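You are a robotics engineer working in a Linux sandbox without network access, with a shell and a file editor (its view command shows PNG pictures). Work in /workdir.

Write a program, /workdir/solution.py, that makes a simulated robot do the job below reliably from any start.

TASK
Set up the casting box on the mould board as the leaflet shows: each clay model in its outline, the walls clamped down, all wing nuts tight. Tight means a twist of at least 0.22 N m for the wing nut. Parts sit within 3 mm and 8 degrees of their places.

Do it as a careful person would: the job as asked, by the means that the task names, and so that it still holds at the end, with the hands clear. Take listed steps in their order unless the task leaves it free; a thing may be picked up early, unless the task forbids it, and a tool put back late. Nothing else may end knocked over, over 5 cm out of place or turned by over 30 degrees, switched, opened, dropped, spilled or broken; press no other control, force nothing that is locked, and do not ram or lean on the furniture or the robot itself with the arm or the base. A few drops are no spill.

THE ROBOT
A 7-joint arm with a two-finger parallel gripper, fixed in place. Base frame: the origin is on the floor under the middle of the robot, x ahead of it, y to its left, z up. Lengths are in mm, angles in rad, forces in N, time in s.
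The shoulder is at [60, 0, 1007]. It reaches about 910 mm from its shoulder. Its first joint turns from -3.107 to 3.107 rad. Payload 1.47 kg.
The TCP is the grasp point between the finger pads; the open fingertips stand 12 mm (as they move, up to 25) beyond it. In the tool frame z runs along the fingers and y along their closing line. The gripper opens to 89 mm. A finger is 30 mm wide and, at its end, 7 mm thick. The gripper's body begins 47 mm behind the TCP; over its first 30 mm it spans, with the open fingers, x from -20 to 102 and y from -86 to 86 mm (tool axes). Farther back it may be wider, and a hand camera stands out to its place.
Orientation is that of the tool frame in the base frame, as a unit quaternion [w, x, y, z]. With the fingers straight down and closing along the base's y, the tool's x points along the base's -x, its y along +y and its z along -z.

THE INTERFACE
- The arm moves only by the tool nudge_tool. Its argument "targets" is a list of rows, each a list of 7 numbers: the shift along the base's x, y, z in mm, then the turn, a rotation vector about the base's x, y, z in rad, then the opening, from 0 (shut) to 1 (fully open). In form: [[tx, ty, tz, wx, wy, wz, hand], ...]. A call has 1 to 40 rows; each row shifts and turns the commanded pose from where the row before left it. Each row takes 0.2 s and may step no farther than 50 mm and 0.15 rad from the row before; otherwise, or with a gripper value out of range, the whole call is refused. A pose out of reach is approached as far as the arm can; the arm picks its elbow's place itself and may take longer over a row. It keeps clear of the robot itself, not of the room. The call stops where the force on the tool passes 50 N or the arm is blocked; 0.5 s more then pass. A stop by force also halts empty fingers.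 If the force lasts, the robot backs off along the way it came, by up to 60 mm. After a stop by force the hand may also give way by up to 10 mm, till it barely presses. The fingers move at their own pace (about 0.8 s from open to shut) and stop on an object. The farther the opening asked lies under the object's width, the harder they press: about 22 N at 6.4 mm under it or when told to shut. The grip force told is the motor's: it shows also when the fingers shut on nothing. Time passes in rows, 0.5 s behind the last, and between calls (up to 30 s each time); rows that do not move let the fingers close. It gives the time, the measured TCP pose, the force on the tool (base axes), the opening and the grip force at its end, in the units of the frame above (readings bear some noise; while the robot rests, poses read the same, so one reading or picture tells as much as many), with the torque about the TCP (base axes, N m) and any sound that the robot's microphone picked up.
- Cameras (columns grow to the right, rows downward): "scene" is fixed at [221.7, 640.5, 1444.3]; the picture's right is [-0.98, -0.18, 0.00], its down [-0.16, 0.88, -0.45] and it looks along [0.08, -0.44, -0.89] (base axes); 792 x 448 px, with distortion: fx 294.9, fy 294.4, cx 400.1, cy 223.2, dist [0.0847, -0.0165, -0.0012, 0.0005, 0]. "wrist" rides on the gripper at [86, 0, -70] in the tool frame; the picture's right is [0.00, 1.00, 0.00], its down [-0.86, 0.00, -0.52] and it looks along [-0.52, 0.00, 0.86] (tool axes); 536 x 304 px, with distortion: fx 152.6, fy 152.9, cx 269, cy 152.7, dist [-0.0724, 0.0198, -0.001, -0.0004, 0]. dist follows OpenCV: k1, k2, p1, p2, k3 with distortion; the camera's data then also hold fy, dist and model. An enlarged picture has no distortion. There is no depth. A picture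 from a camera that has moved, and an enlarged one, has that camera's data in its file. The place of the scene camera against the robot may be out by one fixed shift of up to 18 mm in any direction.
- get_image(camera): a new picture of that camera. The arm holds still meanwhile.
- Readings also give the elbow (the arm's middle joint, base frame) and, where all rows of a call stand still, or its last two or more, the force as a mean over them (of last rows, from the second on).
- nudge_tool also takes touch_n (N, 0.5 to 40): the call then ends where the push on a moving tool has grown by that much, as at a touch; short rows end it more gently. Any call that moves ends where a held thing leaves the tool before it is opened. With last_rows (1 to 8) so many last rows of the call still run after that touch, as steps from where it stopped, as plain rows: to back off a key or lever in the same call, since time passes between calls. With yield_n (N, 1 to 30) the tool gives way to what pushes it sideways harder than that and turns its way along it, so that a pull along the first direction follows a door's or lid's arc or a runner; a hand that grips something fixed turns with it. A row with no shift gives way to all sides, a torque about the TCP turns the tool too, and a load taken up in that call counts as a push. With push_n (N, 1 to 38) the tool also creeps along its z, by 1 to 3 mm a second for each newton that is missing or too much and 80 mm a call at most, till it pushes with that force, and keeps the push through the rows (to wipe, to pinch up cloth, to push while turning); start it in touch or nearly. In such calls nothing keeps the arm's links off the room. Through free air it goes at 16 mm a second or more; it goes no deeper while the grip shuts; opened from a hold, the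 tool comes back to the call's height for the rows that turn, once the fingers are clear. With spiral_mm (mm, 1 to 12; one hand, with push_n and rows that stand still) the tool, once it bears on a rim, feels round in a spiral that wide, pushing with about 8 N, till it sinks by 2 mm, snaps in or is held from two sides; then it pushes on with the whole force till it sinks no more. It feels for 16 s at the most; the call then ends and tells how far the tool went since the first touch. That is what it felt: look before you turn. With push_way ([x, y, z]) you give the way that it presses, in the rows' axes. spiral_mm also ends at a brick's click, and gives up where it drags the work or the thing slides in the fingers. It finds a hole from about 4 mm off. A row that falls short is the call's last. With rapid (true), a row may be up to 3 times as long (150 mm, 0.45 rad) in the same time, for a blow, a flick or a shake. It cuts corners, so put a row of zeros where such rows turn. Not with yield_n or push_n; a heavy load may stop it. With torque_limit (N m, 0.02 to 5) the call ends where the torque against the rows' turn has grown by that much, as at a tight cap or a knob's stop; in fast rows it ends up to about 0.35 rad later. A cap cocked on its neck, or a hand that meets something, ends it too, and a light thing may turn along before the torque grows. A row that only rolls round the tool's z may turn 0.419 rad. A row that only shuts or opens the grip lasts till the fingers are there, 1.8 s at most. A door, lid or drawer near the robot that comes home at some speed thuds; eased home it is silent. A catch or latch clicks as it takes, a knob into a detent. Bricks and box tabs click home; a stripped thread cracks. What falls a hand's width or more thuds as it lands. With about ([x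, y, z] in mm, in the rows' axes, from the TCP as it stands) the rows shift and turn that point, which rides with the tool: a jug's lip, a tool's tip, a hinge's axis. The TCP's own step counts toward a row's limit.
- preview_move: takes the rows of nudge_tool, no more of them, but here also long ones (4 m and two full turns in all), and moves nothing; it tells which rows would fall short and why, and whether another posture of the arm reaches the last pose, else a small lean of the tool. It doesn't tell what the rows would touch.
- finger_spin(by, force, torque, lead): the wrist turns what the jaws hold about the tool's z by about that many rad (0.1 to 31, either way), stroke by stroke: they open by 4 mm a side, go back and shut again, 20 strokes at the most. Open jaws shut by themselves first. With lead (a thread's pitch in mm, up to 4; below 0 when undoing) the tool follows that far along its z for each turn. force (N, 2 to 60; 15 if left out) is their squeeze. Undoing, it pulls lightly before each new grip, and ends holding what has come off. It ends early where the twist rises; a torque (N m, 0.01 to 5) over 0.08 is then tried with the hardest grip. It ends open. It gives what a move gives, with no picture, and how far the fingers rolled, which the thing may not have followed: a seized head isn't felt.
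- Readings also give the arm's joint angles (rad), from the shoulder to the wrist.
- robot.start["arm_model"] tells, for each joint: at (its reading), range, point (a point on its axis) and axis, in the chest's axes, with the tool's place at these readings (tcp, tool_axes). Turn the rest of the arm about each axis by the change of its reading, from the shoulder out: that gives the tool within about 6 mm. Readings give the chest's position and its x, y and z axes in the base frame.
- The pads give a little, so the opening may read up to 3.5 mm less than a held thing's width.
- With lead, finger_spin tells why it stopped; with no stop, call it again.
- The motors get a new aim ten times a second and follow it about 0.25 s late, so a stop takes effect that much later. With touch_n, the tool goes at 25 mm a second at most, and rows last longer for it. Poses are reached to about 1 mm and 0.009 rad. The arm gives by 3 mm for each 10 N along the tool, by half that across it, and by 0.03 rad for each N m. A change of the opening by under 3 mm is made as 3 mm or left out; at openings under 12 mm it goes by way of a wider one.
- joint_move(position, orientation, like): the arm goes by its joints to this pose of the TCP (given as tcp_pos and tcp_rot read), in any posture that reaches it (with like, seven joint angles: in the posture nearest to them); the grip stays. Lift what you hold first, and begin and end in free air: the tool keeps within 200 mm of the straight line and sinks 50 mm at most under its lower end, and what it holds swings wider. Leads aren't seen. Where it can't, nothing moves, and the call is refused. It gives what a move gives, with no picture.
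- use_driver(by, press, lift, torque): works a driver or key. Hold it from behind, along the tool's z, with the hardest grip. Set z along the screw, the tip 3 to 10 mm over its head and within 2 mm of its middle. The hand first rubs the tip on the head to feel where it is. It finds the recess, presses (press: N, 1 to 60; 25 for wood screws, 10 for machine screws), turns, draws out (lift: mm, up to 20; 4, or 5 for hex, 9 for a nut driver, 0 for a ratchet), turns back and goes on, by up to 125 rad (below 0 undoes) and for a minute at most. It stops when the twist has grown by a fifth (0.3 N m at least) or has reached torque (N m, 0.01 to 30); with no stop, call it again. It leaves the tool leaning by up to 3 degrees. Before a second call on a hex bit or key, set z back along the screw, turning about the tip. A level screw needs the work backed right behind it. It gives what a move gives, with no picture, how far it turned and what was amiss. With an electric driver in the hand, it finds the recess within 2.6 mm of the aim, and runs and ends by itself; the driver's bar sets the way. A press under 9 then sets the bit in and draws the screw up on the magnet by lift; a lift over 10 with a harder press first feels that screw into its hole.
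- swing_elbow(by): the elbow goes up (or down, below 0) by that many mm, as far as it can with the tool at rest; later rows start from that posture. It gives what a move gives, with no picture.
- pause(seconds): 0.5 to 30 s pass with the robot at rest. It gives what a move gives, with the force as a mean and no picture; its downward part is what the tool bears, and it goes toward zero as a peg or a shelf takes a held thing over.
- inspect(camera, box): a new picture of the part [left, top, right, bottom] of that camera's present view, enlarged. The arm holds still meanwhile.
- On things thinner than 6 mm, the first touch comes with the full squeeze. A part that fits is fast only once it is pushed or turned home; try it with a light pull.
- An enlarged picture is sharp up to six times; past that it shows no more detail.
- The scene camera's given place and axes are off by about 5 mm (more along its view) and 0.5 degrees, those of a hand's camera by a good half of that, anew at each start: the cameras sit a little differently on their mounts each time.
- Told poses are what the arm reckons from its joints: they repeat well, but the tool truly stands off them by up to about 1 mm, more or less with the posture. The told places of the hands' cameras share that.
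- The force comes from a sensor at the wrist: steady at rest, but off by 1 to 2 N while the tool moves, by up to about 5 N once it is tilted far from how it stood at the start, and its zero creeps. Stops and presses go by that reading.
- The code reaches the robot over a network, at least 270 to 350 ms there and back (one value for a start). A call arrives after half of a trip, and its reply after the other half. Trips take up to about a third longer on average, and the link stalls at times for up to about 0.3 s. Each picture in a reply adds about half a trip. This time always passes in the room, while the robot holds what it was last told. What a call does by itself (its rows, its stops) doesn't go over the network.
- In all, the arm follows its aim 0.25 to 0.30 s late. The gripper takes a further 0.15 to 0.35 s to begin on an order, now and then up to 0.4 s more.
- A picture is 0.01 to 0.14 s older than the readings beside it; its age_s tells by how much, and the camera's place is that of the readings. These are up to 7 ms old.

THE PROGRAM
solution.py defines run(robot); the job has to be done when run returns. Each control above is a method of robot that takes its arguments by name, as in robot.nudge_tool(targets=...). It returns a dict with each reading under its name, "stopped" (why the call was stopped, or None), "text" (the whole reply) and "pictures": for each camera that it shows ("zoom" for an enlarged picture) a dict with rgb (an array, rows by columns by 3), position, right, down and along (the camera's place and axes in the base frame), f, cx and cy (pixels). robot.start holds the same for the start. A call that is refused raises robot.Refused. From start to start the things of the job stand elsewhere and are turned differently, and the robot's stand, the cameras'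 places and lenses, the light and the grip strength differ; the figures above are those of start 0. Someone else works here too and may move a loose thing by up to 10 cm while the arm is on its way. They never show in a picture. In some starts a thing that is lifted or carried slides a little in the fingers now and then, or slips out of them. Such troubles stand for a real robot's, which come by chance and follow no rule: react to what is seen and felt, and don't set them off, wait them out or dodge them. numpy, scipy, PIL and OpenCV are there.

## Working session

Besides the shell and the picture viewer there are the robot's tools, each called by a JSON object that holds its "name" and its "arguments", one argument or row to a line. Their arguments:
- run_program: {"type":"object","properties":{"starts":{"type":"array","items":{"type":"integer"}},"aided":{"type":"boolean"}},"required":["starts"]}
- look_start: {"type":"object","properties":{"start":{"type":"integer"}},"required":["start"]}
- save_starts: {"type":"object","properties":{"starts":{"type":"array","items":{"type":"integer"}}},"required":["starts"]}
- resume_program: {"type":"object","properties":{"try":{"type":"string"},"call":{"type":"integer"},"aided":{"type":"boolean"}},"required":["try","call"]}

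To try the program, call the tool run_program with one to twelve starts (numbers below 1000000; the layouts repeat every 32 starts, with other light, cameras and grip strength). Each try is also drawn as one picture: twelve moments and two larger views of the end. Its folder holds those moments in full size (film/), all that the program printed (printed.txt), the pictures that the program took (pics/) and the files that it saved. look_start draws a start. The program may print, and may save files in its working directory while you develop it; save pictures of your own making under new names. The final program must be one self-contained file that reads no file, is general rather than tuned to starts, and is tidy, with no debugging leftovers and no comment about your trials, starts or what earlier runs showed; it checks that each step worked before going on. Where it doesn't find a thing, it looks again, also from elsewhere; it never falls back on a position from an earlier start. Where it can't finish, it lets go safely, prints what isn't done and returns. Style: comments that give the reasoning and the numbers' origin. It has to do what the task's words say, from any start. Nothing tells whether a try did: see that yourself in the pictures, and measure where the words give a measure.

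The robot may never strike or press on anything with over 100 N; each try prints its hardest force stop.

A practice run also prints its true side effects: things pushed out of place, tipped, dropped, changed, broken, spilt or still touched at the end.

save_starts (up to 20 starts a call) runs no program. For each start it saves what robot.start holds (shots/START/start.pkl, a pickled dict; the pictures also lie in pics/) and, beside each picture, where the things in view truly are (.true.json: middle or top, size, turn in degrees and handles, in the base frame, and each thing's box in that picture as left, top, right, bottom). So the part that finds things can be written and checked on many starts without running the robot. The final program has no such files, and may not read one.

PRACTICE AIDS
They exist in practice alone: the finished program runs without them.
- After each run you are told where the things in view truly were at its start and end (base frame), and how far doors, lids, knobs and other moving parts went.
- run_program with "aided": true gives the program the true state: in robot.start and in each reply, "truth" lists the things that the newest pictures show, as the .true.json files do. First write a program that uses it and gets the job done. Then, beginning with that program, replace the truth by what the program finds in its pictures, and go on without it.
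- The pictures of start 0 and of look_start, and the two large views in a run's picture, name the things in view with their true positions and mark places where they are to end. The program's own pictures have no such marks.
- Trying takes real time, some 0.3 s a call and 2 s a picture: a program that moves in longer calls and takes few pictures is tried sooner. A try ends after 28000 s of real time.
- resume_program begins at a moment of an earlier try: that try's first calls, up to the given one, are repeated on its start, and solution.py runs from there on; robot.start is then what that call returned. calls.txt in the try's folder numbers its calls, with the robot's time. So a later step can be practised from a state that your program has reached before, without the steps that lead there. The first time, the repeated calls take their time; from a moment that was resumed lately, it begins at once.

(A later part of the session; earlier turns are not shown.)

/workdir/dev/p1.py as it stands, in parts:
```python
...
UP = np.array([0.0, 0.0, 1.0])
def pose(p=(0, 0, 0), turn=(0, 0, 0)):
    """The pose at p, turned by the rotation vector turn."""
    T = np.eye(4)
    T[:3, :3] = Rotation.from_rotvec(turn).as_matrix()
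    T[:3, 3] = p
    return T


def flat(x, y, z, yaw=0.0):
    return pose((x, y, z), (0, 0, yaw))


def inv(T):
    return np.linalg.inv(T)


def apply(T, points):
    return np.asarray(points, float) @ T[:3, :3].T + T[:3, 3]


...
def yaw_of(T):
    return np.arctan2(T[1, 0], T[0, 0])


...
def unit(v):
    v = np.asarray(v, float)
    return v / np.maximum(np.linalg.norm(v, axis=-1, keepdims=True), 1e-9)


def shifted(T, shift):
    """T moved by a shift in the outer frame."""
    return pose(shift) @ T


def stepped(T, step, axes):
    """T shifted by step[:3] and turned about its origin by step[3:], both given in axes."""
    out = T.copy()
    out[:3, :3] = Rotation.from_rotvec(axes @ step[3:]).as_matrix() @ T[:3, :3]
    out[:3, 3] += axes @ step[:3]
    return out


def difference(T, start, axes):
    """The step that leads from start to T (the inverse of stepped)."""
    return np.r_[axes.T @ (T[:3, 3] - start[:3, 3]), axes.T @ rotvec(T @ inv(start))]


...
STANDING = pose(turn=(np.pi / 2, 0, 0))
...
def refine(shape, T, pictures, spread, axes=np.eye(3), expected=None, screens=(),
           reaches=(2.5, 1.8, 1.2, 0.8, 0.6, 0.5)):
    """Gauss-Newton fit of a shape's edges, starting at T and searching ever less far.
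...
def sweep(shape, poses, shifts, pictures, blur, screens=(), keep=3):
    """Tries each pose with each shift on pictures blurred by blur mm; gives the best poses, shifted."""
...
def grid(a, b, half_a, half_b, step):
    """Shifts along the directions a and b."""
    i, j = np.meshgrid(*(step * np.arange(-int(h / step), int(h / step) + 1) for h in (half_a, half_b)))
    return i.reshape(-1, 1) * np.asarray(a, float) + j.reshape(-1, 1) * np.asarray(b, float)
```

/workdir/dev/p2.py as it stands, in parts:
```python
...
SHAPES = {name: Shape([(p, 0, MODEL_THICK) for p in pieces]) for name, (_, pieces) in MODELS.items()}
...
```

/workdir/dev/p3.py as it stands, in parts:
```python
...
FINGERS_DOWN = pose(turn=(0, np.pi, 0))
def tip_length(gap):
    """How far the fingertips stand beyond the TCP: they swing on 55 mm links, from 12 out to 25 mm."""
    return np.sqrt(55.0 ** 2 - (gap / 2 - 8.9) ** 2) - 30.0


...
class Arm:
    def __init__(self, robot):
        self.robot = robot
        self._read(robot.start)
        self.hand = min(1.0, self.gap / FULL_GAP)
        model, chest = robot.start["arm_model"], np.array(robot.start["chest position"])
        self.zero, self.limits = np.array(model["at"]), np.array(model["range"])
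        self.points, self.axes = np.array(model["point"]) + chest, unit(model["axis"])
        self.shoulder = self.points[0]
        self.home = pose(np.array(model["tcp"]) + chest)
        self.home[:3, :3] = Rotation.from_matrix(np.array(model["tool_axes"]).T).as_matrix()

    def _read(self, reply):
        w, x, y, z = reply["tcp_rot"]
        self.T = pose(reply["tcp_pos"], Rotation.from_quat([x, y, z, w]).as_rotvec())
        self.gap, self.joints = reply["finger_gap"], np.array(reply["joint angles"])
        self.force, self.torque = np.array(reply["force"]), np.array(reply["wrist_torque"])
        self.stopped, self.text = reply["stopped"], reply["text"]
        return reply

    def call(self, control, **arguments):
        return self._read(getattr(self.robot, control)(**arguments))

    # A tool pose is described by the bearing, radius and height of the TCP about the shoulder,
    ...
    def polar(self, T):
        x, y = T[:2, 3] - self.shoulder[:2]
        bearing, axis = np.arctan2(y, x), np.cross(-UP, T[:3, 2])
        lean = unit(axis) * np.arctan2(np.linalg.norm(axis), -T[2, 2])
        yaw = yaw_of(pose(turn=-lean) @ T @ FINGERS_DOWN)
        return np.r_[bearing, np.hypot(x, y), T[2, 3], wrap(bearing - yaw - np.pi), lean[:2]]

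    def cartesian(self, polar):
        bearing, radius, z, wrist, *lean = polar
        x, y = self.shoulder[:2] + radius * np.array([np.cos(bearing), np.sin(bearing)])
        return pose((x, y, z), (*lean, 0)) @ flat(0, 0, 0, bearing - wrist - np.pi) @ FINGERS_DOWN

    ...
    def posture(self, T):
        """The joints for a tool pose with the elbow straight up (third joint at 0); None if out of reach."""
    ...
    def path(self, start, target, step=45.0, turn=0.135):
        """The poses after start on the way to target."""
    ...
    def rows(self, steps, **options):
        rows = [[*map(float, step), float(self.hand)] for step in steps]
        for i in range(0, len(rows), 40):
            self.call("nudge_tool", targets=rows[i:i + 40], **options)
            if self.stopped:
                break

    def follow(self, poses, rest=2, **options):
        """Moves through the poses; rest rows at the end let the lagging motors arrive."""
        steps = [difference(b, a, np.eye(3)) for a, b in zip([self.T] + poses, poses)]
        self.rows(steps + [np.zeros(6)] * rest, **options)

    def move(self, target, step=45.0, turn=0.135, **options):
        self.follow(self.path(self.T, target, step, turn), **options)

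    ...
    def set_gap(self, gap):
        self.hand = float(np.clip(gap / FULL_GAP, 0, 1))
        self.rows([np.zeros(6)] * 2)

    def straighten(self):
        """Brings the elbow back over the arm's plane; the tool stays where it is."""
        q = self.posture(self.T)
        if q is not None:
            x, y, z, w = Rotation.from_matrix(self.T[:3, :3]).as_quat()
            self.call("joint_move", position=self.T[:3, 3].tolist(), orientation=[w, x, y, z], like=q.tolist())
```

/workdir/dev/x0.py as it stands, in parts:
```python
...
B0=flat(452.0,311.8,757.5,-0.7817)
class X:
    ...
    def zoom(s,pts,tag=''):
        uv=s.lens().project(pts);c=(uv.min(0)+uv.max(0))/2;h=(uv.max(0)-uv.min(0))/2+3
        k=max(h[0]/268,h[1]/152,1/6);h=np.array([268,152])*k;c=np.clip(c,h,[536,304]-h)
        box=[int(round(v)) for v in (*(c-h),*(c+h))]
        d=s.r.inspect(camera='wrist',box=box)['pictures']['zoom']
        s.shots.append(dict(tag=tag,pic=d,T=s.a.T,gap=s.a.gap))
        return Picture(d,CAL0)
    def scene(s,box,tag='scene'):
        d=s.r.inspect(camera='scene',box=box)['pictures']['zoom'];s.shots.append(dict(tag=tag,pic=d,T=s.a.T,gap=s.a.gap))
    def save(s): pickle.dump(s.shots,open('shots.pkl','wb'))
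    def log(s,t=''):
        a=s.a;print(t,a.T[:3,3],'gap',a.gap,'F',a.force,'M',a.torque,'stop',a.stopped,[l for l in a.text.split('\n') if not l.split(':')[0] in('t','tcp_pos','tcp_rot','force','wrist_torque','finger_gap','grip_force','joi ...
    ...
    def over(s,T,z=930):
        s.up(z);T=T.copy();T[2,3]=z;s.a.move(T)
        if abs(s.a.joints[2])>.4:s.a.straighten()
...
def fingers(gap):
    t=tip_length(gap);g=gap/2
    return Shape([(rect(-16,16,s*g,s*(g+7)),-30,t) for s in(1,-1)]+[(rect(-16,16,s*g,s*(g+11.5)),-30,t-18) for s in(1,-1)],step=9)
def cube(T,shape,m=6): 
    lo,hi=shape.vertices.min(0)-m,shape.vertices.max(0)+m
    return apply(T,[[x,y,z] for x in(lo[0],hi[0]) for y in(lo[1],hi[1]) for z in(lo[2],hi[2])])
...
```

```bash
cd /workdir && cat dev/x0.py dev/e1.py dev/util.py dev/cal0.py mont.py
```

```text
import pickle
np.set_printoptions(precision=2,suppress=True,linewidth=200)
CAL0=pose([2.118,-0.015,3.671],np.radians([0.114,0.239,-0.345]))
B0=flat(452.0,311.8,757.5,-0.7817)
class X:
    def __init__(s,robot):
        s.r=robot;s.a=Arm(robot);s.shots=[]
        s.mount=inv(s.a.T)@told_camera(robot.start['pictures']['wrist']) if robot.start['pictures'].get('wrist') else None
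        M=np.eye(4);M[:3,:3]=np.array([[0,1,0],[-0.8557,0,-0.5175],[-0.5175,0,0.8557]]).T;M[:3,3]=[87.2,-.4,-69.4];s.mount=M
    def lens(s):
        C=s.a.T@s.mount
        return Picture(dict(rgb=np.zeros((304,536,3),np.uint8),f=152.6,fy=152.9,cx=269,cy=152.7,dist=[-0.0724,0.0198,-0.001,-0.0004,0],position=C[:3,3],right=C[:3,0],down=C[:3,1],along=C[:3,2]),CAL0)
    def zoom(s,pts,tag=''):
        uv=s.lens().project(pts);c=(uv.min(0)+uv.max(0))/2;h=(uv.max(0)-uv.min(0))/2+3
        k=max(h[0]/268,h[1]/152,1/6);h=np.array([268,152])*k;c=np.clip(c,h,[536,304]-h)
        box=[int(round(v)) for v in (*(c-h),*(c+h))]
        d=s.r.inspect(camera='wrist',box=box)['pictures']['zoom']
        s.shots.append(dict(tag=tag,pic=d,T=s.a.T,gap=s.a.gap))
        return Picture(d,CAL0)
    def scene(s,box,tag='scene'):
        d=s.r.inspect(camera='scene',box=box)['pictures']['zoom'];s.shots.append(dict(tag=tag,pic=d,T=s.a.T,gap=s.a.gap))
    def save(s): pickle.dump(s.shots,open('shots.pkl','wb'))
    def log(s,t=''):
        a=s.a;print(t,a.T[:3,3],'gap',a.gap,'F',a.force,'M',a.torque,'stop',a.stopped,[l for l in a.text.split('\n') if not l.split(':')[0] in('t','tcp_pos','tcp_rot','force','wrist_torque','finger_gap','grip_force','joint angles','elbow','chest position','chest axes','mean force',"joints allow a turn about the tool's z of")])
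    def up(s,z=930):
        T=s.a.T.copy();T[2,3]=max(z,T[2,3]);s.a.move(T)
    def over(s,T,z=930):
        s.up(z);T=T.copy();T[2,3]=z;s.a.move(T)
        if abs(s.a.joints[2])>.4:s.a.straighten()
    def exact(s,T):
        for i in range(3):
            s.a.move(T);e=s.a.error(T)
            if e[0]<.25 and e[1]<.003:break
        print('  exact',i,e)
def fingers(gap):
    t=tip_length(gap);g=gap/2
    return Shape([(rect(-16,16,s*g,s*(g+7)),-30,t) for s in(1,-1)]+[(rect(-16,16,s*g,s*(g+11.5)),-30,t-18) for s in(1,-1)],step=9)
def cube(T,shape,m=6): 
    lo,hi=shape.vertices.min(0)-m,shape.vertices.max(0)+m
    return apply(T,[[x,y,z] for x in(lo[0],hi[0]) for y in(lo[1],hi[1]) for z in(lo[2],hi[2])])
def sink(x,goal,H,step,limit=8,n=40,quiet=False):
    a=x.a;f0=a.force[2];out=[]
    for i in range(n):
        a.rows([[0,0,-step,0,0,0]]+[[0]*6]*1);out.append('%.1f:%s'%((inv(goal)@a.T@H)[2,3],(a.force-[0,0,f0]).round(0).astype(int)))
        if a.force[2]-f0>limit:break
    print('   sink',*out)
def wide(x,tag):
    d=x.r.inspect(camera='wrist',box=[68,0,468,304])['pictures']['zoom'];x.shots.append(dict(tag=tag,pic=d,T=x.a.T,gap=x.a.gap));return Picture(d,CAL0)
def run(robot):
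    x=X(robot);a=x.a
    T=a.cartesian([0.6,480,900,0.5,0,0]);a.move(T);a.straighten();a.move(T)
    T=a.T.copy();cum=np.zeros(6)
    for ax,amt in ((0,.4),(1,.4),(2,.4),(5,.004)):
        o=[]
        for s in [1]*6+[-1]*8+[1]*2:
            st=np.zeros(6);st[ax]=s*amt;cum+=st;a.rows([st]+[np.zeros(6)]*2);d=difference(a.T,T,np.eye(3))*[1,1,1,100,100,100];o.append('%.1f/%.1f(%.1f)'%(cum[ax]*(100 if ax==5 else 1),d[ax],np.linalg.norm(np.delete(d,ax))))
        print(ax,*o)
    Y=np.radians(-21.6)
    jobs=[('long wall',flat(233.3,549.1,745.2,Y),B0@flat(0,72,-6),52+3,15),('long wall',flat(216.6,506.4,745.2,Y),B0@flat(0,-72,-6),55,15),
      ('short wall',flat(199.7,464,745.2,Y),B0@flat(100,0,-6,np.pi/2),55,0),('short wall',flat(182.8,421.4,745.2,Y),B0@flat(-100,0,-6,np.pi/2),55,0),
      ('bar',flat(327.3,670.8,739.5,np.radians(-41.3)),B0@flat(100,0,46,np.pi/2),27,25)]
    for name,T0,goal,h,off in jobs:
        sh=SHAPES[name]
        opts=[(flat(0,0,0,k)@flat(-off,0,h)@FINGERS_DOWN,goal@flat(0,0,0,j)) for k in(0,np.pi) for j in (0,np.pi)]
        G,goal=min(opts,key=lambda o:max(abs(a.polar(T0@o[0])[3]),abs(a.polar(o[1]@o[0])[3]))+(5 if name=='bar' and a.posture(T0@o[0]) is None else 0))
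        a.set_gap(28 if 'wall' in name else 42);x.over(T0@G,930 if name!='bar' else 860)
        p=wide(x,name);f=refine(sh,T0,[p],[5,5,.4,.003,.003,.2],screens=[(fingers(a.gap),a.T)]);print(name,f.T[:3,3],np.degrees(yaw_of(f.T)),f.support,f.count);T0=f.T
        a.move(shifted(T0@G,(0,0,30)));a.move(T0@G,step=15);x.log('at');a.set_gap(0);x.log('grip');H=inv(a.T)@T0
        a.move(shifted(a.T,(0,0,30)),step=10);x.log('lifted')
        x.over(goal@inv(H),930 if name!='bar' else 900);hh={'long wall':12,'short wall':58,'bar':44}[name];a.move(shifted(goal@inv(H),(0,0,hh)));x.log('hover')
        p=wide(x,name+'h');Tt=p.told@inv(x.mount)
        f=refine(sh,Tt@H,[p],[2,1,1,.03,.05,.1],axes=Tt[:3,:3],screens=[(fingers(a.gap+2),Tt)]);print('inhand',difference(f.T,Tt@H,Tt[:3,:3])*[1,1,1,57,57,57],f.support,f.count)
        H=inv(Tt)@f.T
        x.exact(shifted(goal@inv(H),(0,0,hh-3)))
        sink(x,goal,H,4 if hh>20 else 2)
        a.set_gap(a.gap+12);x.log('open');a.move(shifted(a.T,(0,0,100)))
        p=wide(x,name+'p');f=refine(sh,goal,[p],[3,3,3,.1,.1,.2],screens=[(fingers(a.gap),a.T)]);print('placed',difference(f.T,goal,goal[:3,:3])*[1,1,1,57,57,57],f.support,f.count)
    x.up();x.save()
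import pickle,sys,json,glob
from p1 import *
from mont import mont
np.set_printoptions(precision=2,suppress=True,linewidth=200)
CAL0=pose([2.118,-0.015,3.671],np.radians([0.114,0.239,-0.345]))
def draw(pic,items,screens=(),k=2,crop=None):
    im=cv2.resize(pic.rgb[...,::-1],None,fx=k,fy=k,interpolation=cv2.INTER_CUBIC)
    for sh,T in items:
        s=sh.edges_seen(T,pic,screens)
        for u in (pic.project(apply(T,sh.point[s]))+.5)*k-.5: cv2.circle(im,(int(round(u[0])),int(round(u[1]))),1,(0,255,0),-1)
    if crop: im=im[:,crop[0]*k:crop[1]*k]
    return im
def ortho(pic,T,x0,x1,y0,y1,res,gridmm=0):
    x,y=np.meshgrid(np.arange(x0,x1,res),np.arange(y1,y0,-res))
    im=pic.sample(pic.rgb,pic.project(apply(T,np.stack([x,y,0*x],-1))))[...,::-1].copy()
    if gridmm:
        for g in np.arange(np.ceil(x0/gridmm)*gridmm,x1,gridmm):
            u=int(round((g-x0)/res));cv2.line(im,(u,0),(u,6),(0,255,255));cv2.putText(im,'%d'%g,(u-8,18),0,.33,(0,255,255))
            for h in np.arange(np.ceil(y0/gridmm)*gridmm,y1,gridmm): cv2.circle(im,(u,int(round((y1-h)/res))),1,(0,0,255),-1)
        for h in np.arange(np.ceil(y0/gridmm)*gridmm,y1,gridmm): cv2.putText(im,'%d'%h,(0,int(round((y1-h)/res))+3),0,.33,(0,255,255))
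    return im
def shapefit(build,k0,sets,reaches=(2,1.5,1,.8,.6,.5,.5),dk=0.05,ksig=3.):
    """sets: list of [T, pics, spread, expected]; joint fit of shape parameters and poses"""
    k=np.array(k0,float)
    for reach in reaches:
        sh=build(k); alts=[]
        for i in range(len(k)):
            kk=k.copy();kk[i]+=dk;alts.append(build(kk))
        from scipy.spatial import cKDTree
        dP=[]
        for al in alts:
            j=cKDTree(np.c_[al.point,3*al.face_a,3*al.face_b]).query(np.c_[sh.point,3*sh.face_a,3*sh.face_b])[1]
            d=al.point[j]-sh.point; d-= (d*al.tangent[j]).sum(1)[:,None]*al.tangent[j]
            d[np.linalg.norm(d,axis=1)>4*dk]=0; dP.append(d)
        n=len(k)+6*len(sets);H=np.zeros((n,n));g=np.zeros(n);allm=[]
        H[:len(k),:len(k)]+=np.eye(len(k))/ksig**2; g[:len(k)]+=(k-k0)/ksig**2
        for si,(T,pics,spread,exp) in enumerate(sets):
            o=len(k)+6*si
            for p in pics:
                s=sh.edges_seen(T,p)
                if not len(s):continue
                P=apply(T,sh.point[s]);uv,nr,w=p.find_edges(P,sh.tangent[s]@T[:3,:3].T,reach);sc=p.pixels_per_mm(P)
                f=lambda T,pt:((p.project(apply(T,pt))-uv)*nr).sum(1)/sc
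                m=f(T,sh.point[s]);J=np.zeros((len(s),n))
                for i in range(len(k)):J[:,i]=(f(T,sh.point[s]+dP[i][s])-m)/dk
                for i,e in enumerate(np.diag([.1]*3+[.002]*3)):J[:,o+i]=(f(stepped(T,e,np.eye(3)),sh.point[s])-m)/e.sum()
                ww=w/(1+(m/(.4*reach))**2)/.25;H+=J.T*ww@J;g+=J.T@(ww*m);allm.append(np.where(w>.3,m,9))
            pr=1/np.square(spread);H[o:o+6,o:o+6]+=np.diag(pr);g[o:o+6]+=pr*difference(T,exp,np.eye(3))
        st=-np.linalg.solve(H,g);k+=st[:len(k)]
        for si,S in enumerate(sets):S[0]=stepped(S[0],st[len(k)+6*si:len(k)+6*si+6],np.eye(3))
    m=np.abs(np.concatenate(allm))
    print('k',k,'support',np.mean(m<.45).round(2),'med',np.median(m).round(3))
    for S in sets:print('   ',S[0][:3,3],np.degrees(yaw_of(S[0])).round(1),np.degrees(lean_of(S[0])).round(1))
    return k
import pickle,numpy as np,cv2
from scipy import ndimage as ndi
from scipy.spatial import cKDTree
from scipy.optimize import least_squares
from scipy.spatial.transform import Rotation as Rot
np.set_printoptions(precision=3,suppress=True,linewidth=200)
def ridges(rgb,sig=1.1,thr=2.5):
    g=rgb.astype(float).mean(2)
    d=lambda a,b:ndi.gaussian_filter(g,sig,order=(a,b))
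    gx,gy,xx,xy,yy=d(0,1),d(1,0),d(0,2),d(1,1),d(2,0)
    l=(xx+yy)/2+np.hypot((xx-yy)/2,xy); l2=(xx+yy)-l
    th=0.5*np.arctan2(2*xy,xx-yy); nx,ny=np.cos(th),np.sin(th)
    t=-(gx*nx+gy*ny)/np.maximum(l,1e-6)
    f=rgb.astype(float); sat=ndi.maximum_filter(ndi.gaussian_filter(np.abs(f[...,0]-f[...,2]),1),7)
    bright=ndi.maximum_filter(g,7)
    ok=(l>thr)&(np.abs(t*nx)<=.5)&(np.abs(t*ny)<=.5)&(np.abs(l2)<0.3*l)&(sat<22)&(bright>140)
    ok[:4]=ok[-4:]=0;ok[:,:4]=ok[:,-4:]=0
    y,x=np.nonzero(ok)
    return np.c_[x+(t*nx)[ok],y+(t*ny)[ok]],np.c_[nx[ok],ny[ok]]
def cam(pic,cal):
    R=np.array([pic['right'],pic['down'],pic['along']]).T
    u,_,v=np.linalg.svd(R);R=u@v
    return pic['position']+R@cal[:3],R@Rot.from_rotvec(cal[3:6]).as_matrix()
def back(pic,cal,uv,z,off=0.5):
    C,R=cam(pic,cal)
    d=np.c_[(uv[:,0]-pic['cx']+off)/pic['f'],(uv[:,1]-pic['cy']+off)/pic['f'],np.ones(len(uv))]@R.T
    return C+d*((z-C[2])/d[:,2])[:,None]
def proj(pic,cal,P):
    C,R=cam(pic,cal);X=(P-C)@R
    return X[...,:2]/X[...,2:]*pic['f']+[pic["cx"]-.5,pic["cy"]-.5]
def ortho(pic,cal,c,yaw,z,w,h,res):
    x,y=np.meshgrid(np.arange(-w,w,res),np.arange(h,-h,-res))
    P=np.stack([c[0]+x*np.cos(yaw)-y*np.sin(yaw),c[1]+x*np.sin(yaw)+y*np.cos(yaw),x*0+z],-1)
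    uv=proj(pic,cal,P).astype(np.float32)
    return cv2.remap(pic['rgb'],uv[...,0],uv[...,1],cv2.INTER_CUBIC)
if __name__=='__main__':
    S=[s for s in pickle.load(open('runs/006_start0/shots.pkl','rb')) if s['tag']=='field']
    for s in S:
        p=s['pic']; print(s['R'].T@(p['position']-s['p']),s['R'].T@p['along'],s['R'].T@p['right'])
    RP=[ridges(s['pic']['rgb']) for s in S]
    yaw=-0.785;c=np.array([452.1,311.8]);Q=np.array([[np.cos(yaw),-np.sin(yaw)],[np.sin(yaw),np.cos(yaw)]])
    for i,s in enumerate(S):
        b=(back(s['pic'],np.zeros(6),RP[i][0],755)[:,:2]-c)@Q
        ok=(np.abs(b[:,0])<87)&(np.abs(b[:,1])<60); RP[i]=(RP[i][0][ok],RP[i][1][ok])
    x=np.r_[np.zeros(6),755]
    for gate in (8,8,6,6,4,4,3,2,1.5,1,1,.7,.7):
        P=[back(s['pic'],x,r[0],x[6])[:,:2] for s,r in zip(S,RP)]
        T=[back(s['pic'],x,r[0]+r[1][:,::-1]*[1,-1]*.5,x[6])[:,:2]-p for s,r,p in zip(S,RP,P)]
        N=[t[:,::-1]*[1,-1]/np.linalg.norm(t,axis=1)[:,None] for t in T]
        pairs=[]
        for i in range(len(S)):
            tr=cKDTree(P[i])
            for j in range(i):
                sub=np.arange(0,len(P[j]),5)
                d,k=tr.query(P[j][sub]);ok=(d<gate)&(np.abs((N[i][k]*N[j][sub]).sum(1))>0.9)
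                pairs.append((i,j,k[ok],sub[ok]))
        def res(x):
            P=[back(s['pic'],x,r[0],x[6])[:,:2] for s,r in zip(S,RP)]
            return np.concatenate([((P[i][k]-P[j][m])*N[i][k]).sum(1) for i,j,k,m in pairs])
        o=least_squares(res,x,loss='soft_l1',f_scale=gate/4,x_scale=[1,1,1,.01,.01,.01,1],max_nfev=6);x=o.x
        print(gate,x[:3],np.degrees(x[3:6]),x[6],np.sqrt(np.mean(o.fun**2)),len(o.fun))
    P=[back(s['pic'],x,r[0],x[6])[:,:2] for s,r in zip(S,RP)]
    for i in range(len(S)):
        A=[];b=[]
        for ii,j,k,m in pairs:
            if i in(ii,j):
                sg=1 if ii==i else -1; n=N[ii][k]; pp=P[ii][k]-c
                A.append(np.c_[n,n[:,1]*pp[:,0]-n[:,0]*pp[:,1],(n*pp).sum(1)]);b.append(sg*((P[ii][k]-P[j][m])*n).sum(1))
        print(i,np.linalg.lstsq(np.vstack(A),np.concatenate(b),rcond=None)[0]*[1,1,57.3,100])
    pickle.dump((x,P,N),open('dev/cal0.pkl','wb'))
import sys,cv2,numpy as np
def mont(files,out,cols,scale=1.0,labels=None):
    ims=[cv2.imread(f) if isinstance(f,str) else f for f in files]
    ims=[cv2.resize(i,None,fx=scale,fy=scale,interpolation=cv2.INTER_AREA if scale<1 else cv2.INTER_CUBIC) for i in ims]
    h=max(i.shape[0] for i in ims);w=max(i.shape[1] for i in ims)
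    rows=(len(ims)+cols-1)//cols
    M=np.zeros((rows*h,cols*w,3),np.uint8)
    for k,i in enumerate(ims):
        if i.ndim==2:i=cv2.cvtColor(i,cv2.COLOR_GRAY2BGR)
        M[k//cols*h:k//cols*h+i.shape[0],k%cols*w:k%cols*w+i.shape[1]]=i
        if labels: cv2.putText(M,str(labels[k]),(k%cols*w+4,k//cols*h+16),0,0.55,(0,255,255),2)
    cv2.imwrite(out,M)
if __name__=='__main__':
    mont(sys.argv[4:],sys.argv[1],int(sys.argv[2]),float(sys.argv[3]),labels=[f.split('/')[-1][:8] for f in sys.argv[4:]])
```

View /workdir/start0/pics/000_scene.png

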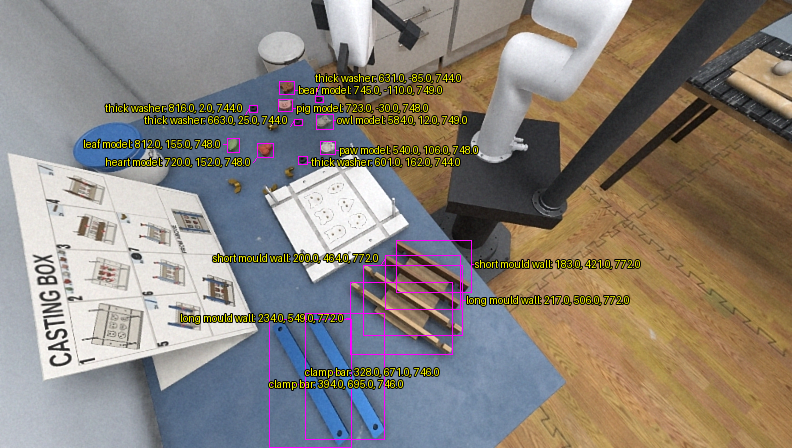

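View /workdir/start0/pics/000_wrist.png

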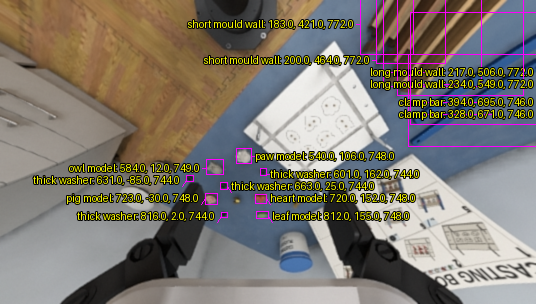

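```bash
cd /workdir && tail -8 runs/009_start0/calls.txt | cut -c1-200; ls runs/009_start0; nproc; free -g; python3 -c "
import pickle
d=pickle.load(open('shots/3/start.pkl','rb'));print(d.keys());print({k:(v if k!='rgb' else v.shape) for k,v in d['pictures']['scene'].items()})"; cat shots/3/pics/*scene*.true.json | head -c 2500
```

```text
205 346.1 s nudge_tool
206 347.4 s nudge_tool
207 348.7 s nudge_tool
208 350.0 s nudge_tool
209 352.5 s nudge_tool
210 354.4 s nudge_tool
211 354.7 s inspect
212 356.4 s nudge_tool
calls.txt
film
film.png
pics
printed.txt
shots.pkl
solution.py
2
               total        used        free      shared  buff/cache   available
Mem:               3           0           3           0           0           3
Swap:              0           0           0
dict_keys(['stopped', 'text', 't', 'tcp_pos', 'tcp_rot', 'force', 'wrist_torque', 'finger_gap', 'grip_force', 'joint angles', 'elbow', 'chest position', 'chest axes', 'pictures', 'arm_model'])
{'position': array([  61.5,  641.5, 1287.4]), 'right': array([-0.5903, -0.8072,  0.    ]), 'down': array([-0.6051,  0.4424, -0.6619]), 'along': array([ 0.5343, -0.3907, -0.7496]), 'f': 258.9, 'cx': 400.1, 'cy': 223.2, 'fy': 258.5, 'dist': array([ 0.0847, -0.0165, -0.0012,  0.0005,  0.    ]), 'model': 'radial', 'age_s': 0.051, 'rgb': (448, 792, 3)}
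{"time_s": 0.0, "things": [{"name": "owl model", "centre": [578.0, 116.0, 749.0], "size": [34.0, 46.0, 18.0], "yaw": -29.0, "tilt": 0, "foot_top_z": [740.0, 758.0], "box": [422, 165, 436, 175]}, {"name": "bear model", "centre": [523.0, 45.0, 749.0], "size": [42.0, 40.0, 18.0], "yaw": 112.0, "tilt": 0, "foot_top_z": [740.0, 758.0], "box": [449, 166, 464, 177]}, {"name": "pig model", "centre": [851.0, 92.0, 748.0], "size": [39.0, 38.0, 17.0], "yaw": -54.0, "tilt": 0, "foot_top_z": [740.0, 757.0], "box": [383, 131, 394, 138]}, {"name": "paw model", "centre": [663.0, 17.0, 748.0], "size": [42.0, 42.0, 17.0], "yaw": 63.0, "tilt": 0, "foot_top_z": [740.0, 757.0], "box": [429, 145, 441, 154]}, {"name": "heart model", "centre": [743.0, 80.0, 748.0], "size": [41.0, 38.0, 17.0], "yaw": -42.0, "tilt": 0, "foot_top_z": [740.0, 757.0], "box": [402, 140, 413, 150]}, {"name": "leaf model", "centre": [823.0, 306.0, 748.0], "size": [25.0, 46.0, 16.0], "yaw": 100.0, "tilt": 0, "foot_top_z": [740.0, 756.0], "box": [340, 151, 349, 160]}, {"name": "long mould wall", "centre": [181.0, 470.0, 772.0], "size": [248.0, 9.0, 52.0], "yaw": -51.0, "tilt": 0, "foot_top_z": [746.0, 798.0], "box": [410, 265, 440, 405]}, {"name": "short mould wall", "centre": [110.0, 412.0, 772.0], "size": [192.0, 9.0, 52.0], "yaw": -51.0, "tilt": 0, "foot_top_z": [746.0, 798.0], "box": [465, 286, 484, 403]}, {"name": "clamp bar", "centre": [382.0, 626.0, 746.0], "size": [266.0, 24.0, 12.0], "yaw": 126.0, "tilt": 0, "foot_top_z": [740.0, 752.0], "box": [267, 249, 344, 367]}, {"name": "long mould wall", "centre": [216.0, 499.0, 772.0], "size": [248.0, 9.0, 52.0], "yaw": -51.0, "tilt": 0, "foot_top_z": [746.0, 798.0], "box": [383, 261, 419, 397]}, {"name": "short mould wall", "centre": [145.0, 441.0, 772.0], "size": [192.0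, 9.0, 52.0], "yaw": -51.0, "tilt": 0, "foot_top_z": [746.0, 798.0], "box": [438, 281, 460, 395]}, {"name": "clamp bar", "centre": [294.0, 579.0, 746.0], "size": [266.0, 24.0, 12.0], "yaw": -55.0, "tilt": 0, "foot_top_z": [740.0, 752.0], "box": [311, 264, 379, 393]}, {"name": "thick washer", "centre": [446.0, -8.0, 744.0], "size": [22.0, 22.0, 8.0], "yaw": -159.0, "tilt": 0, "foot_top_z": [740.0, 748.0], "box": [480, 174, 488, 180]}, {"name": "thick washer", "centre": [726.0, -116.0, 744.0], "size": [22.0, 22.0, 8.0], "yaw": -129.0, "tilt": 0, "foot_top_z": [740.0, 748.0], "box": [447, 129, 452, 134]}, {"name": "thick washer", "centre": [608.0, -68.0, 744.0], "size": [22.0, 22.0, 8.0], "ya
```

```bash
cd /workdir && cat runs/009_start0/printed.txt | cut -c1-700 | head -60; python3 -c "
import pickle
d=pickle.load(open('shots/0/start.pkl','rb'));print(d['arm_model']);print(d['text'])"
```

```text
0 0.4/0.0(0.0) 0.8/0.0(0.0) 1.2/0.8(0.1) 1.6/0.8(0.1) 2.0/0.8(0.0) 2.4/1.9(0.6) 2.0/1.9(0.6) 1.6/0.7(0.2) 1.2/0.7(0.2) 0.8/0.0(0.2) 0.4/0.0(0.2) 0.0/0.0(0.2) -0.4/-1.1(0.2) -0.8/-1.1(0.2) -0.4/-1.1(0.2) 0.0/-1.1(0.2)
1 0.4/0.0(0.1) 0.8/0.0(0.1) 1.2/0.9(0.3) 1.6/0.9(0.3) 2.0/2.0(0.6) 2.4/2.0(0.6) 2.0/2.0(0.6) 1.6/1.2(0.4) 1.2/1.2(0.3) 0.8/1.2(0.3) 0.4/0.1(0.1) 0.0/0.2(0.0) -0.4/0.2(0.0) -0.8/-0.8(0.2) -0.4/-0.8(0.1) 0.0/0.1(0.4)
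2 0.4/0.2(0.4) 0.8/1.1(0.1) 1.2/1.1(0.2) 1.6/2.3(0.3) 2.0/2.2(0.4) 2.4/2.2(0.4) 2.0/2.2(0.4) 1.6/2.2(0.4) 1.2/1.0(0.3) 0.8/1.1(0.3) 0.4/1.1(0.3) 0.0/0.2(0.5) -0.4/0.3(0.5) -0.8/-0.8(0.4) -0.4/-0.7(0.2) 0.0/0.2(0.6)
5 0.4/0.0(0.6) 0.8/0.0(0.6) 1.2/0.8(1.0) 1.6/0.8(1.0) 2.0/1.6(1.0) 2.4/1.6(1.0) 2.0/1.6(1.0) 1.6/1.6(1.0) 1.2/0.8(1.0) 0.8/0.8(1.0) 0.4/-0.2(1.0) 0.0/-0.2(1.0) -0.4/-1.0(1.0) -0.8/-1.0(1.0) -0.4/-1.0(1.1) 0.0/-1.0(1.1)
long wall [233.29 549.61 745.18] -21.351109802679385 0.5428571428571428 350
at [219.5 554.6 799.9] gap 27.9 F [-0.1  0.1 -0.3] M [-0.01 -0.01  0.  ] stop None []
grip [219.4 554.6 800.1] gap 9.1 F [-0.2 -0.1 -0.6] M [ 0.02 -0.01 -0.01] stop None []
lifted [219.5 555.1 830. ] gap 8.7 F [-0.1  0.  -1.5] M [ 0.01 -0.01  0.  ] stop None []
hover [513.4 352.7 819. ] gap 8.7 F [-0.2 -0.1 -1.3] M [ 0.01 -0.03  0.  ] stop None []
inhand [-0.1   0.91 -0.91 -1.02  0.31  0.04] 0.7612903225806451 310
  exact 2 (np.float64(0.9151821272087407), np.float64(0.007181606983065782))
   sink 6.1:[0 0 0] 5.5:[0 0 1] 5.4:[-1 -2  4] 5.4:[-3 -3  8] 5.4:[-4 -4 11]
open [513.4 353.1 810.4] gap 20.3 F [ 0.  -0.3 -0.6] M [ 0.04  0.   -0.01] stop None []
placed [-1.   -0.41  5.77 -1.36  2.68 -0.08] 0.7003257328990228 307
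long wall [217.54 506.37 745.26] -21.478003027369837 0.6432748538011696 342
at [203.7 511.9 800.4] gap 28.3 F [ 0.1 -0.1 -0.8] M [0.02 0.02 0.  ] stop None []
grip [203.7 511.9 800.5] gap 8.7 F [ 0.  -0.1 -0.7] M [-0.02  0.02 -0.02] stop None []
lifted [203.9 512.1 830.2] gap 8.7 F [ 0.  -0.2 -1.4] M [ 0.03  0.01 -0.01] stop None []
hover [411.3 250.  818.7] gap 8.7 F [-0.1 -0.2 -1.1] M [ 0.01 -0.03 -0.01] stop None []
inhand [ 0.76  0.39 -0.74  0.16  0.05 -0.35] 0.7475409836065574 305
  exact 2 (np.float64(1.0465610652475645), np.float64(0.00861593636581535))
   sink 7.3:[0 0 0] 5.9:[ 0 -1  2] 5.6:[-1 -2  6] 5.4:[-3 -3 10]
open [411.8 251.3 811.4] gap 20.3 F [ 0.  -0.3 -0.3] M [ 0.04  0.   -0.01] stop None []
placed [-1.27 -0.14  2.41 -1.    1.1   0.09] 0.7387387387387387 333
short wall [199.78 463.65 745.2 ] -21.648939706132143 0.5870646766169154 402
at [199.3 463.4 800.4] gap 28.3 F [ 0.2  0.  -0.9] M [0.01 0.03 0.  ] stop None []
grip [199.4 463.4 800.5] gap 8.7 F [ 0.3 -0.4 -0.8] M [ 0.02  0.03 -0.01] stop None []
lifted [199.1 463.4 830.4] gap 8.7 F [-0.2 -0.3 -1.5] M [ 0.04 -0.03 -0.01] stop None []
hover [522.4 241.9 864.2] gap 8.7 F [ 0.1 -0.3 -1.1] M [0.05 0.   0.  ] stop None []
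inhand [ 0.45 -0.   -0.73  0.12  0.21 -0.7 ] 0.7472826086956522 368
  exact 2 (np.float64(0.4748539190254947), np.float64(0.005856200531311788))
   sink 50.7:[0 0 0] 47.1:[0 0 0] 43.0:[0 0 0] 39.2:[0 0 0] 34.4:[0 0 0] 31.1:[0 0 0] 26.8:[0 0 0] 22.6:[0 0 0] 18.9:[0 0 0] 14.7:[0 0 0] 10.8:[0 0 0] 7.2:[0 0 0] 2.9:[0 0 0] -0.1:[-1 -1  3] -0.2:[-4 -3 11]
open [522.7 241.8 805.9] gap 21.3 F [-0.3 -0.1 -0.7] M [ 0.02 -0.05 -0.01] stop None []
placed [-1.46 -0.01  1.48 -0.09  1.09 -0.04] 0.6534391534391535 378
short wall [182.52 420.9  745.25] -21.21461772282278 0.6393034825870647 402
at [183.1 421.3 800.5] gap 27.9 F [-0.1 -0.4 -0.3] M [ 0.04 -0.03  0.  ] stop None []
grip [183.  421.  800.6] gap 8.7 F [ 0.1 -0.1 -0.4] M [ 0.04 -0.02  0.  ] stop None []
lifted [182.6 421.  830.5] gap 8.7 F [-0.1 -0.4 -1.2] M [ 0.05 -0.02 -0.01] stop None []
hover [381.1 381.5 865.3] gap 8.7 F [ 0.  -0.3 -1.4] M [ 0.03 -0.01 -0.01] stop None []
inhand [ 0.13  0.15 -0.76  0.48  0.26 -0.04] 0.8862433862433863 378
  exact 2 (np.float64(0.7075919835653501), np.float64(0.0023365755207025063))
   sink 50.9:[0 0 0] 46.7:[0 0 0] 42.6:[0 0 0] 38.9:[0 0 0] 34.8:[0 0 0] 30.7:[0 0 0] 26.9:[0 0 0] 22.5:[0 0 0] 19.4:[0 0 0] 14.8:[0 0 0] 11.1:[0 0 0] 7.1:[0 0 0] 3.2:[0 0 0] 0.1:[0 0 2] 0.1:[-3 -3 11]
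open [380.4 382.4 806.2] gap 21.3 F [-0.3 -0.2 -0.5] M [ 0.02 -0.06  0.  ] stop None []
placed [-0.84 -0.07 -0.29 -0.08 -0.1   0.02] 0.6931216931216931 378
bar [327.15 670.71 739.34] -41.27745903602802 0.8095238095238095 294
at [345.4 654.6 766.7] gap 42.0 F [ 0.  -0.1 -1. ] M [ 0.   -0.01 -0.01] stop None []
grip [345.4 654.6 766.8] gap 23.9 F [-0.2 -0.3 -1.1] M [ 0.02 -0.02 -0.02] stop None []
lifted [345.8 654.  796.5] gap 23.9 F [ 0.  -0.3 -2.8] M [ 0.   -0.04  0.  ] stop None []
hover [540.4 258.6 874.8] gap 23.9 F [ 0.  -0.1 -2.9] M [ 0.04 -0.04 -0.01] stop None []
inhand [ 0.2  -0.05  0.5  -0.03 -0.13  0.16] 0.8297872340425532 282
  exact 2 (np.float64(0.6607014352562021), np.float64(0.004769259894100327))
   sink 37.2:[ 0 -1  0] 33.4:[0 0 0] 29.6:[0 0 0] 24.6:[0 0 0] 21.1:[0 0 0] 17.0:[0 0 0] 13.6:[0 0 1] 9.1:[0 0 0] 5.1:[-1  0  0] 1.1:[ 0 -1  0] -0.6:[-1 -1  3] -0.5:[-6 -3 13]
open [540.4 258.7 831. ] gap 35.5 F [ 0.3 -0.7 -1. ] M [ 0.1   0.05 -0.01] stop None []
placed [ 0.24 -0.38 -1.27 -0.71 -0.4   0.23] 0.6530612244897959 294
{'at': [1.14459, -0.44192, -0.51051, 2.12948, -0.21433, 1.40761, -2.43002], 'range': [[-3.05433, 3.05433], [-2.02458, 2.05949], [-3.05433, 3.05433], [-0.05236, 3.15905], [-3.05433, 3.05433], [-1.65806, 3.10669], [-3.05433, 3.05433]], 'point': [[60.0, 0.0, 0.0], [60.0, 0.0, 0.0], [8.2, -114.1, 264.9], [48.7, -87.0, 284.4], [324.7, 129.2, 303.4], [324.7, 129.2, 303.4], [382.3, 178.8, 206.4]], 'axis': [[0.0, 0.0, 1.0], [-0.9105, 0.4134, 0.0], [-0.1768, -0.3894, 0.9039], [-0.6119, 0.7629, 0.209], [0.7474, 0.6441, -0.1628], [-0.6529, 0.7574, -0.001], [0.0005, -0.0009, -1.0]], 'slides': [False, False, False, False, False, False, False], 'tcp': [382.4, 178.6, 56.6], 'tool_axes': [[-1.0, 0.0002, -0.0005], [0.0002, 1.0, -0.0009], [0.0005, -0.0009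, -1.0]]}
t: 0.0
tcp_pos: [382.4, 178.5, 1063.7]
tcp_rot: [0.0, 0.0, 1.0, -0.001]
force: [0.0, 0.0, 0.0]
wrist_torque: [0.0, 0.0, 0.0]
finger_gap: 88.7
grip_force: 0.0
joint angles: [1.145, -0.442, -0.51, 2.129, -0.215, 1.407, -2.429]
elbow: [49.0, -87.1, 1290.9]
chest position: [-0.0, -0.1, 1006.9]
chest axes: [[1.0, 0.0, 0.0], [0.0, 1.0, 0.0], [0.0, 0.0, 1.0]]
```

```bash
cd /workdir && python3 - <<'E'
import re
s=open('dev/p3.py').read()
s=s.replace('''        self._read(robot.start)
        self.hand''','''        self._read(robot.start)
        self.aim = self.T
        self.hand''')
s=s.replace('''        return self._read(getattr(self.robot, control)(**arguments))
''','''        reply = self._read(getattr(self.robot, control)(**arguments))
        if control != "nudge_tool":
            self.aim = self.T
        return reply
''')
s=s.replace('''            self.call("nudge_tool", targets=rows[i:i + 40], **options)
            if self.stopped:
                break
''','''            self.call("nudge_tool", targets=rows[i:i + 40], **options)
            for row in rows[i:i + 40]:
                self.aim = stepped(self.aim, np.array(row[:6]), np.eye(3))
            if self.stopped:
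                self.aim = self.T
                break
''')
s=s.replace("zip([self.T] + poses, poses)","zip([self.aim] + poses, poses)").replace("self.follow(self.path(self.T, target, step, turn), **options)","self.follow(self.path(self.aim, target, step, turn), **options)")
open('dev/p3.py','w').write(s)
E
cat > dev/e2.py <<'E'
def D(A,B): return (difference(A,B,np.eye(3))*[1,1,1,1000,1000,1000]).round(1)
def lying(cx,cy,yaw,roll): return flat(cx,cy,747.5,yaw)@pose(turn=(0,roll,0))@STANDING@pose((0,0,-10))
def run(robot):
    print(list(robot.start.keys()))
    x=X(robot);a=x.a
    a.straighten()
    for (wx,wy),sy in (((601,162),1),((662.3,26.2),-1)):
        sh=SHAPES['washer'];T0=flat(wx,wy,739.3);G=a.cartesian(np.r_[a.polar(T0@FINGERS_DOWN)[:3],0,0,0]);G[2,3]=739.3+1.5+25
        a.set_gap(40);x.over(G,900);a.move(shifted(G,(0,0,40)));print('err',D(a.T,a.aim))
        p=x.zoom(cube(T0,sh,12),'w');f=refine(sh,sweep(sh,[T0],grid((1,0,0),(0,1,0),6,6,1),[p],1)[0],[p],[5,5,.4,.003,.003,.001]);print('washer',f.T[:3,3],f.support);T0=f.T
        G[:2,3]=T0[:2,3];a.move(G,step=12);print('err',D(a.T,a.aim));a.set_gap(0);x.log('grip');H=inv(a.T)@T0
        a.move(shifted(a.aim,(0,0,30)),step=10)
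        goal=B0@flat(100,sy*118,58);goal=goal@flat(0,0,0,min(np.arange(0,6.28,.1),key=lambda k:abs(a.polar(goal@flat(0,0,0,k)@inv(H))[3])))
        x.over(goal@inv(H),900);a.move(shifted(goal@inv(H),(0,0,34)),step=12);print('err',D(a.T,a.aim))
        p=x.zoom(cube(a.T@H,sh,14),'wh');Tt=p.told@inv(x.mount)
        f=refine(sh,Tt@H,[p],[2,1,.7,.03,.05,.001],axes=Tt[:3,:3],screens=[(fingers(a.gap+2),Tt)]);print('inhand',difference(f.T,Tt@H,Tt[:3,:3])*[1,1,1,57,57,57],f.support,f.count)
        H[:3,3]=(inv(Tt)@f.T)[:3,3]
        a.move(shifted(goal@inv(H),(0,0,30)),step=2);print('err',D(a.T,a.aim))
        a.move(shifted(goal@inv(H),(0,0,-4)),step=2,touch_n=3);x.log('touch');print((inv(goal)@a.T@H)[:3,3])
        T1=a.T;a.rows([[0]*6]*3);x.log('rest');a.rows([[0,0,2,0,0,0]]+[[0]*6]*2);x.log('up2')
        a.set_gap(a.gap+14);a.move(shifted(a.aim,(0,0,60)),step=20);print('err',D(a.T,a.aim))
        x.zoom(cube(goal,sh,25),'wp')
    sh=SHAPES['nut']
    for (nx,ny,yaw),spot in (((627.7,218.9,-68.4),(601,162)),):
        yaw=np.radians(yaw);c=apply(flat(nx,ny,747.5,yaw)@STANDING,(0,0,10))
        T0=lying(c[0],c[1],yaw,0)
        def grasp(T0):
            ax=T0[:3,2].copy();ax[2]=0;ax=unit(ax);G=np.eye(4);G[:3,0]=ax;G[:3,2]=-UP;G[:3,1]=np.cross(-UP,ax);G[:3,3]=T0[:3,3]+24*ax;G[2,3]=739.3+1.2+tip_length(41);return G
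        G=grasp(T0);print('wrist',a.polar(G)[3]);a.set_gap(56);x.over(G,900);a.move(shifted(G,(0,0,45)))
        p=x.zoom(cube(T0,sh,12),'n')
        c=sweep(sh,[lying(c[0],c[1],yaw+d,r) for d in (-.1,0,.1) for r in(-.257,.257)],grid((1,0,0),(0,1,0),6,6,1),[p],1,keep=4)
        f=max([refine(sh,T,[p],[5,5,.4,.02,.02,.3],screens=[(fingers(a.gap),a.T)]) for T in c],key=lambda f:f.support);print('nut',f.T[:3],f.support);T0=f.T
        G=grasp(T0);a.move(shifted(G,(0,0,20)),step=12);a.move(G,step=8);x.log('at');a.set_gap(0);x.log('grip');H=inv(a.T)@T0
        a.move(shifted(a.aim,(0,0,40)),step=10);x.log('lifted')
        p=x.zoom(cube(a.T@H,sh,14),'nh');Tt=p.told@inv(x.mount)
        f=refine(sh,Tt@H,[p],[2,1,1,.2,.1,.1],axes=Tt[:3,:3],screens=[(fingers(a.gap+2),Tt)]);print('inhand',difference(f.T,Tt@H,Tt[:3,:3])*[1,1,1,57,57,57],f.support,f.count)
        H=inv(Tt)@f.T;print(H)
        R=a.cartesian(np.r_[a.polar(flat(*spot,0)@FINGERS_DOWN)[:2],880,0,0,0]);x.over(R,880)
        R=R@pose(turn=(0,np.radians(65),0));print('tool z',R[:3,2],'nut z',(R@H)[:3,2],a.posture(R))
        a.move(R);x.log('tilted');print(a.joints,D(a.T,a.aim))
        low=apply(R@H,sh.vertices)[:,2].min();R=shifted(R,(0,0,739.3-low));print(a.posture(R))
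        a.move(shifted(R,(0,0,12)),step=20);x.log('near');print(a.joints,D(a.T,a.aim));x.scene([200,100,360,200])
        a.move(shifted(R,(0,0,-2)),step=1.5,touch_n=2);x.log('touch');print(a.T[2,3]-R[2,3])
        x.zoom(cube(a.T@H,sh,14),'nt')
        a.set_gap(56);x.zoom(cube(a.T@H,sh,14),'no')
        N=a.T@H;a.move(shifted(a.aim,(0,0,100)),step=20)
        N=flat(N[0,3],N[1,3],739.3,yaw_of(N));G=N@flat(0,0,3+tip_length(41),np.pi/2)@FINGERS_DOWN
        if abs(a.polar(G)[3])>1.6:G=G@flat(0,0,0,np.pi)
        a.move(shifted(G,(0,0,110)));a.move(shifted(G,(0,0,45)));x.zoom(cube(N,sh,20),'nu')
    x.save()
E
cat > mk.sh <<'E'
cd /workdir; cat dev/p1.py dev/p2.py dev/p3.py dev/x0.py dev/$1.py > solution.py; python3 -c "import solution"
E
sh mk.sh e2
```

```text
(no output)
```

{"name": "resume_program", "arguments": {
  "try": "009_start0",
  "call": 212
}}

```text
start 0: the program ran to its end; ended at 477 s after 62 calls; force stops 0; side effects: none; picture: runs/010_start0/film.png
truly, at the start (base frame, mm): owl model middle [584.0, 12.0, 749.0], turned 142.0 degrees; bear model middle [745.0, -110.0, 749.0], turned -47.0 degrees; pig model middle [723.0, -30.0, 748.0], turned -159.0 degrees; paw model middle [540.0, 106.0, 748.0], turned 149.0 degrees; heart model middle [720.0, 152.0, 748.0], turned 90.0 degrees; leaf model middle [812.0, 155.0, 748.0], turned 11.0 degrees; long mould wall middle [217.0, 506.0, 772.0], turned -22.0 degrees; short mould wall middle [183.0, 421.0, 772.0], turned -22.0 degrees; clamp bar middle [394.0, 695.0, 746.0], turned -40.0 degrees; long mould wall middle [234.0, 549.0, 772.0], turned -22.0 degrees; short mould wall middle [200.0, 464.0, 772.0], turned -22.0 degrees; clamp bar middle [328.0, 671.0, 746.0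], turned -42.0 degrees; thick washer middle [601.0, 162.0, 744.0], turned -74.0 degrees; thick washer middle [631.0, -85.0, 744.0], turned 66.0 degrees; thick washer middle [663.0, 25.0, 744.0], turned -113.0 degrees; thick washer middle [816.0, 2.0, 744.0], turned -112.0 degrees
truly, at the end (base frame, mm): owl model middle [584.0, 12.0, 749.0], turned 142.0 degrees; bear model middle [745.0, -110.0, 749.0], turned -47.0 degrees; pig model middle [723.0, -30.0, 748.0], turned -159.0 degrees; paw model middle [540.0, 106.0, 748.0], turned 149.0 degrees; heart model middle [720.0, 152.0, 748.0], turned 90.0 degrees; leaf model middle [812.0, 155.0, 748.0], turned 11.0 degrees; long mould wall middle [402.0, 261.0, 778.0], turned 135.0 degrees; short mould wall middle [382.0, 382.0, 778.0], turned -135.0 degrees; clamp bar middle [394.0, 695.0, 746.0], turned -40.0 degrees; long mould wall middle [504.0, 362.0, 778.0], turned 135.0 degrees; short mould wall middle [524.0, 241.0, 778.0], turned -135.0 degrees; clamp bar middle [524.0, 241.0, 810.0], turned 45.0 degrees; thick washer middle [607.0, 324.0, 820.0], turned -62.0 degrees; thick washer middle [631.0, -85.0, 744.0], turned 66.0 degrees; thick washer middle [440.0, 157.0, 820.0], turned -93.0 degrees; wing nut middle [744.0, 287.0, 748.0], turned 135.0 degrees
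p 22.0 F [-0.3 -0.4 -0.5] M [ 0.05 -0.05 -0.02] stop None []
err [-0.1 -0.3  0.1 -0.  -0.  -0. ]
err [-0.8 -0.2  0.  -2.  -0.   0.4]
washer [662.18  26.56 739.27] 1.0
err [ 0.2 -0.3  0.2 -2.  -0.   0.4]
grip [662.4  26.4 766.2] gap 22.0 F [ 0.2 -0.4 -0.4] M [ 0.06  0.03 -0.01] stop None []
err [-0.2 -0.6 -0.2 -1.2 -4.3 -0.4]
inhand [-0.21  0.23  0.15  0.19  1.24  0.  ] 0.9895833333333334 96
err [-0.7  0.4 -0.1 -1.6 -2.3 -0.4]
touch [440.  157.4 844.2] gap 22.0 F [ 0.  -0.5 -0.3] M [ 0.07  0.   -0.01] stop stopped in row 17: the force on the tool changed by as much as was asked; the commanded pose now lies on the row's line, as far along as the tool got ["stopped in row 17: the force on the tool changed by as much as was asked; the commanded pose now lies on the row's line, as far along as the tool got"]
[-0.29 -0.38  1.62]
rest [440.  157.5 844.4] gap 22.0 F [-0.4 -0.6 -0.3] M [ 0.07 -0.02 -0.01] stop None []
up2 [440.2 157.6 846.4] gap 22.0 F [-0.2 -0.4 -0.7] M [ 0.04 -0.01  0.  ] stop None []
err [ 0.3  0.1  0.2 -0.4  2.  -0. ]
wrist 3.1324163741430233
nut [[  0.35   0.09  -0.93 627.45]
 [ -0.9   -0.24  -0.36 218.67]
 [ -0.25   0.97  -0.01 747.65]] 0.9745454545454545
at [606.6 209.9 770.3] gap 56.4 F [-2.9 -2.1  7.1] M [0.3  0.18 0.13] stop None []
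grip [605.5 210.4 765.9] gap 40.9 F [ 0.1 -0.1 -0.8] M [0.01 0.02 0.  ] stop None []
lifted [605.3 210.3 806.2] gap 40.9 F [ 0.1 -0.4 -1.2] M [ 0.05  0.01 -0.01] stop None []
inhand [-2.17 -0.56 -1.65  4.09 -9.59  5.65] 0.43724696356275305 247
[[  0.06   0.19   0.98 -25.59]
 [ -0.98  -0.17   0.09  -0.77]
 [  0.19  -0.97   0.17  16.65]
 [  0.     0.     0.     1.  ]]
tool z [ 0.87  0.26 -0.42] nut z [0.57 0.08 0.82] [ 0.29  0.48  0.    2.51 -0.   -0.99 -0.  ]
tilted [600.6 162.3 881.2] gap 40.9 F [ 0.2 -1.9 -0.3] M [0.11 0.01 0.28] stop None []
[ 0.42  0.48 -0.14  2.52 -0.03 -0.99  0.08] [-0.4  0.3  1.2 -0.4 -1.2  1.2]
[ 0.29  0.87  0.    2.35 -0.   -1.21 -0.  ]
near [601.7 161.8 787.2] gap 40.9 F [ 0.1 -1.8  0. ] M [0.1  0.04 0.25] stop None []
[ 0.39  0.82 -0.11  2.37 -0.01 -1.19  0.09] [ 0.7 -0.2  1.   0.6 -1.1 -0.4]
touch [602.3 162.3 778.7] gap 40.9 F [ 0.  -1.2  0.1] M [0.11 0.14 0.17] stop stopped in row 9: the force on the tool changed by as much as was asked; the commanded pose now lies on the row's line, as far along as the tool got ["stopped in row 9: the force on the tool changed by as much as was asked; the commanded pose now lies on the row's line, as far along as the tool got"]
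4.541546217270479
```

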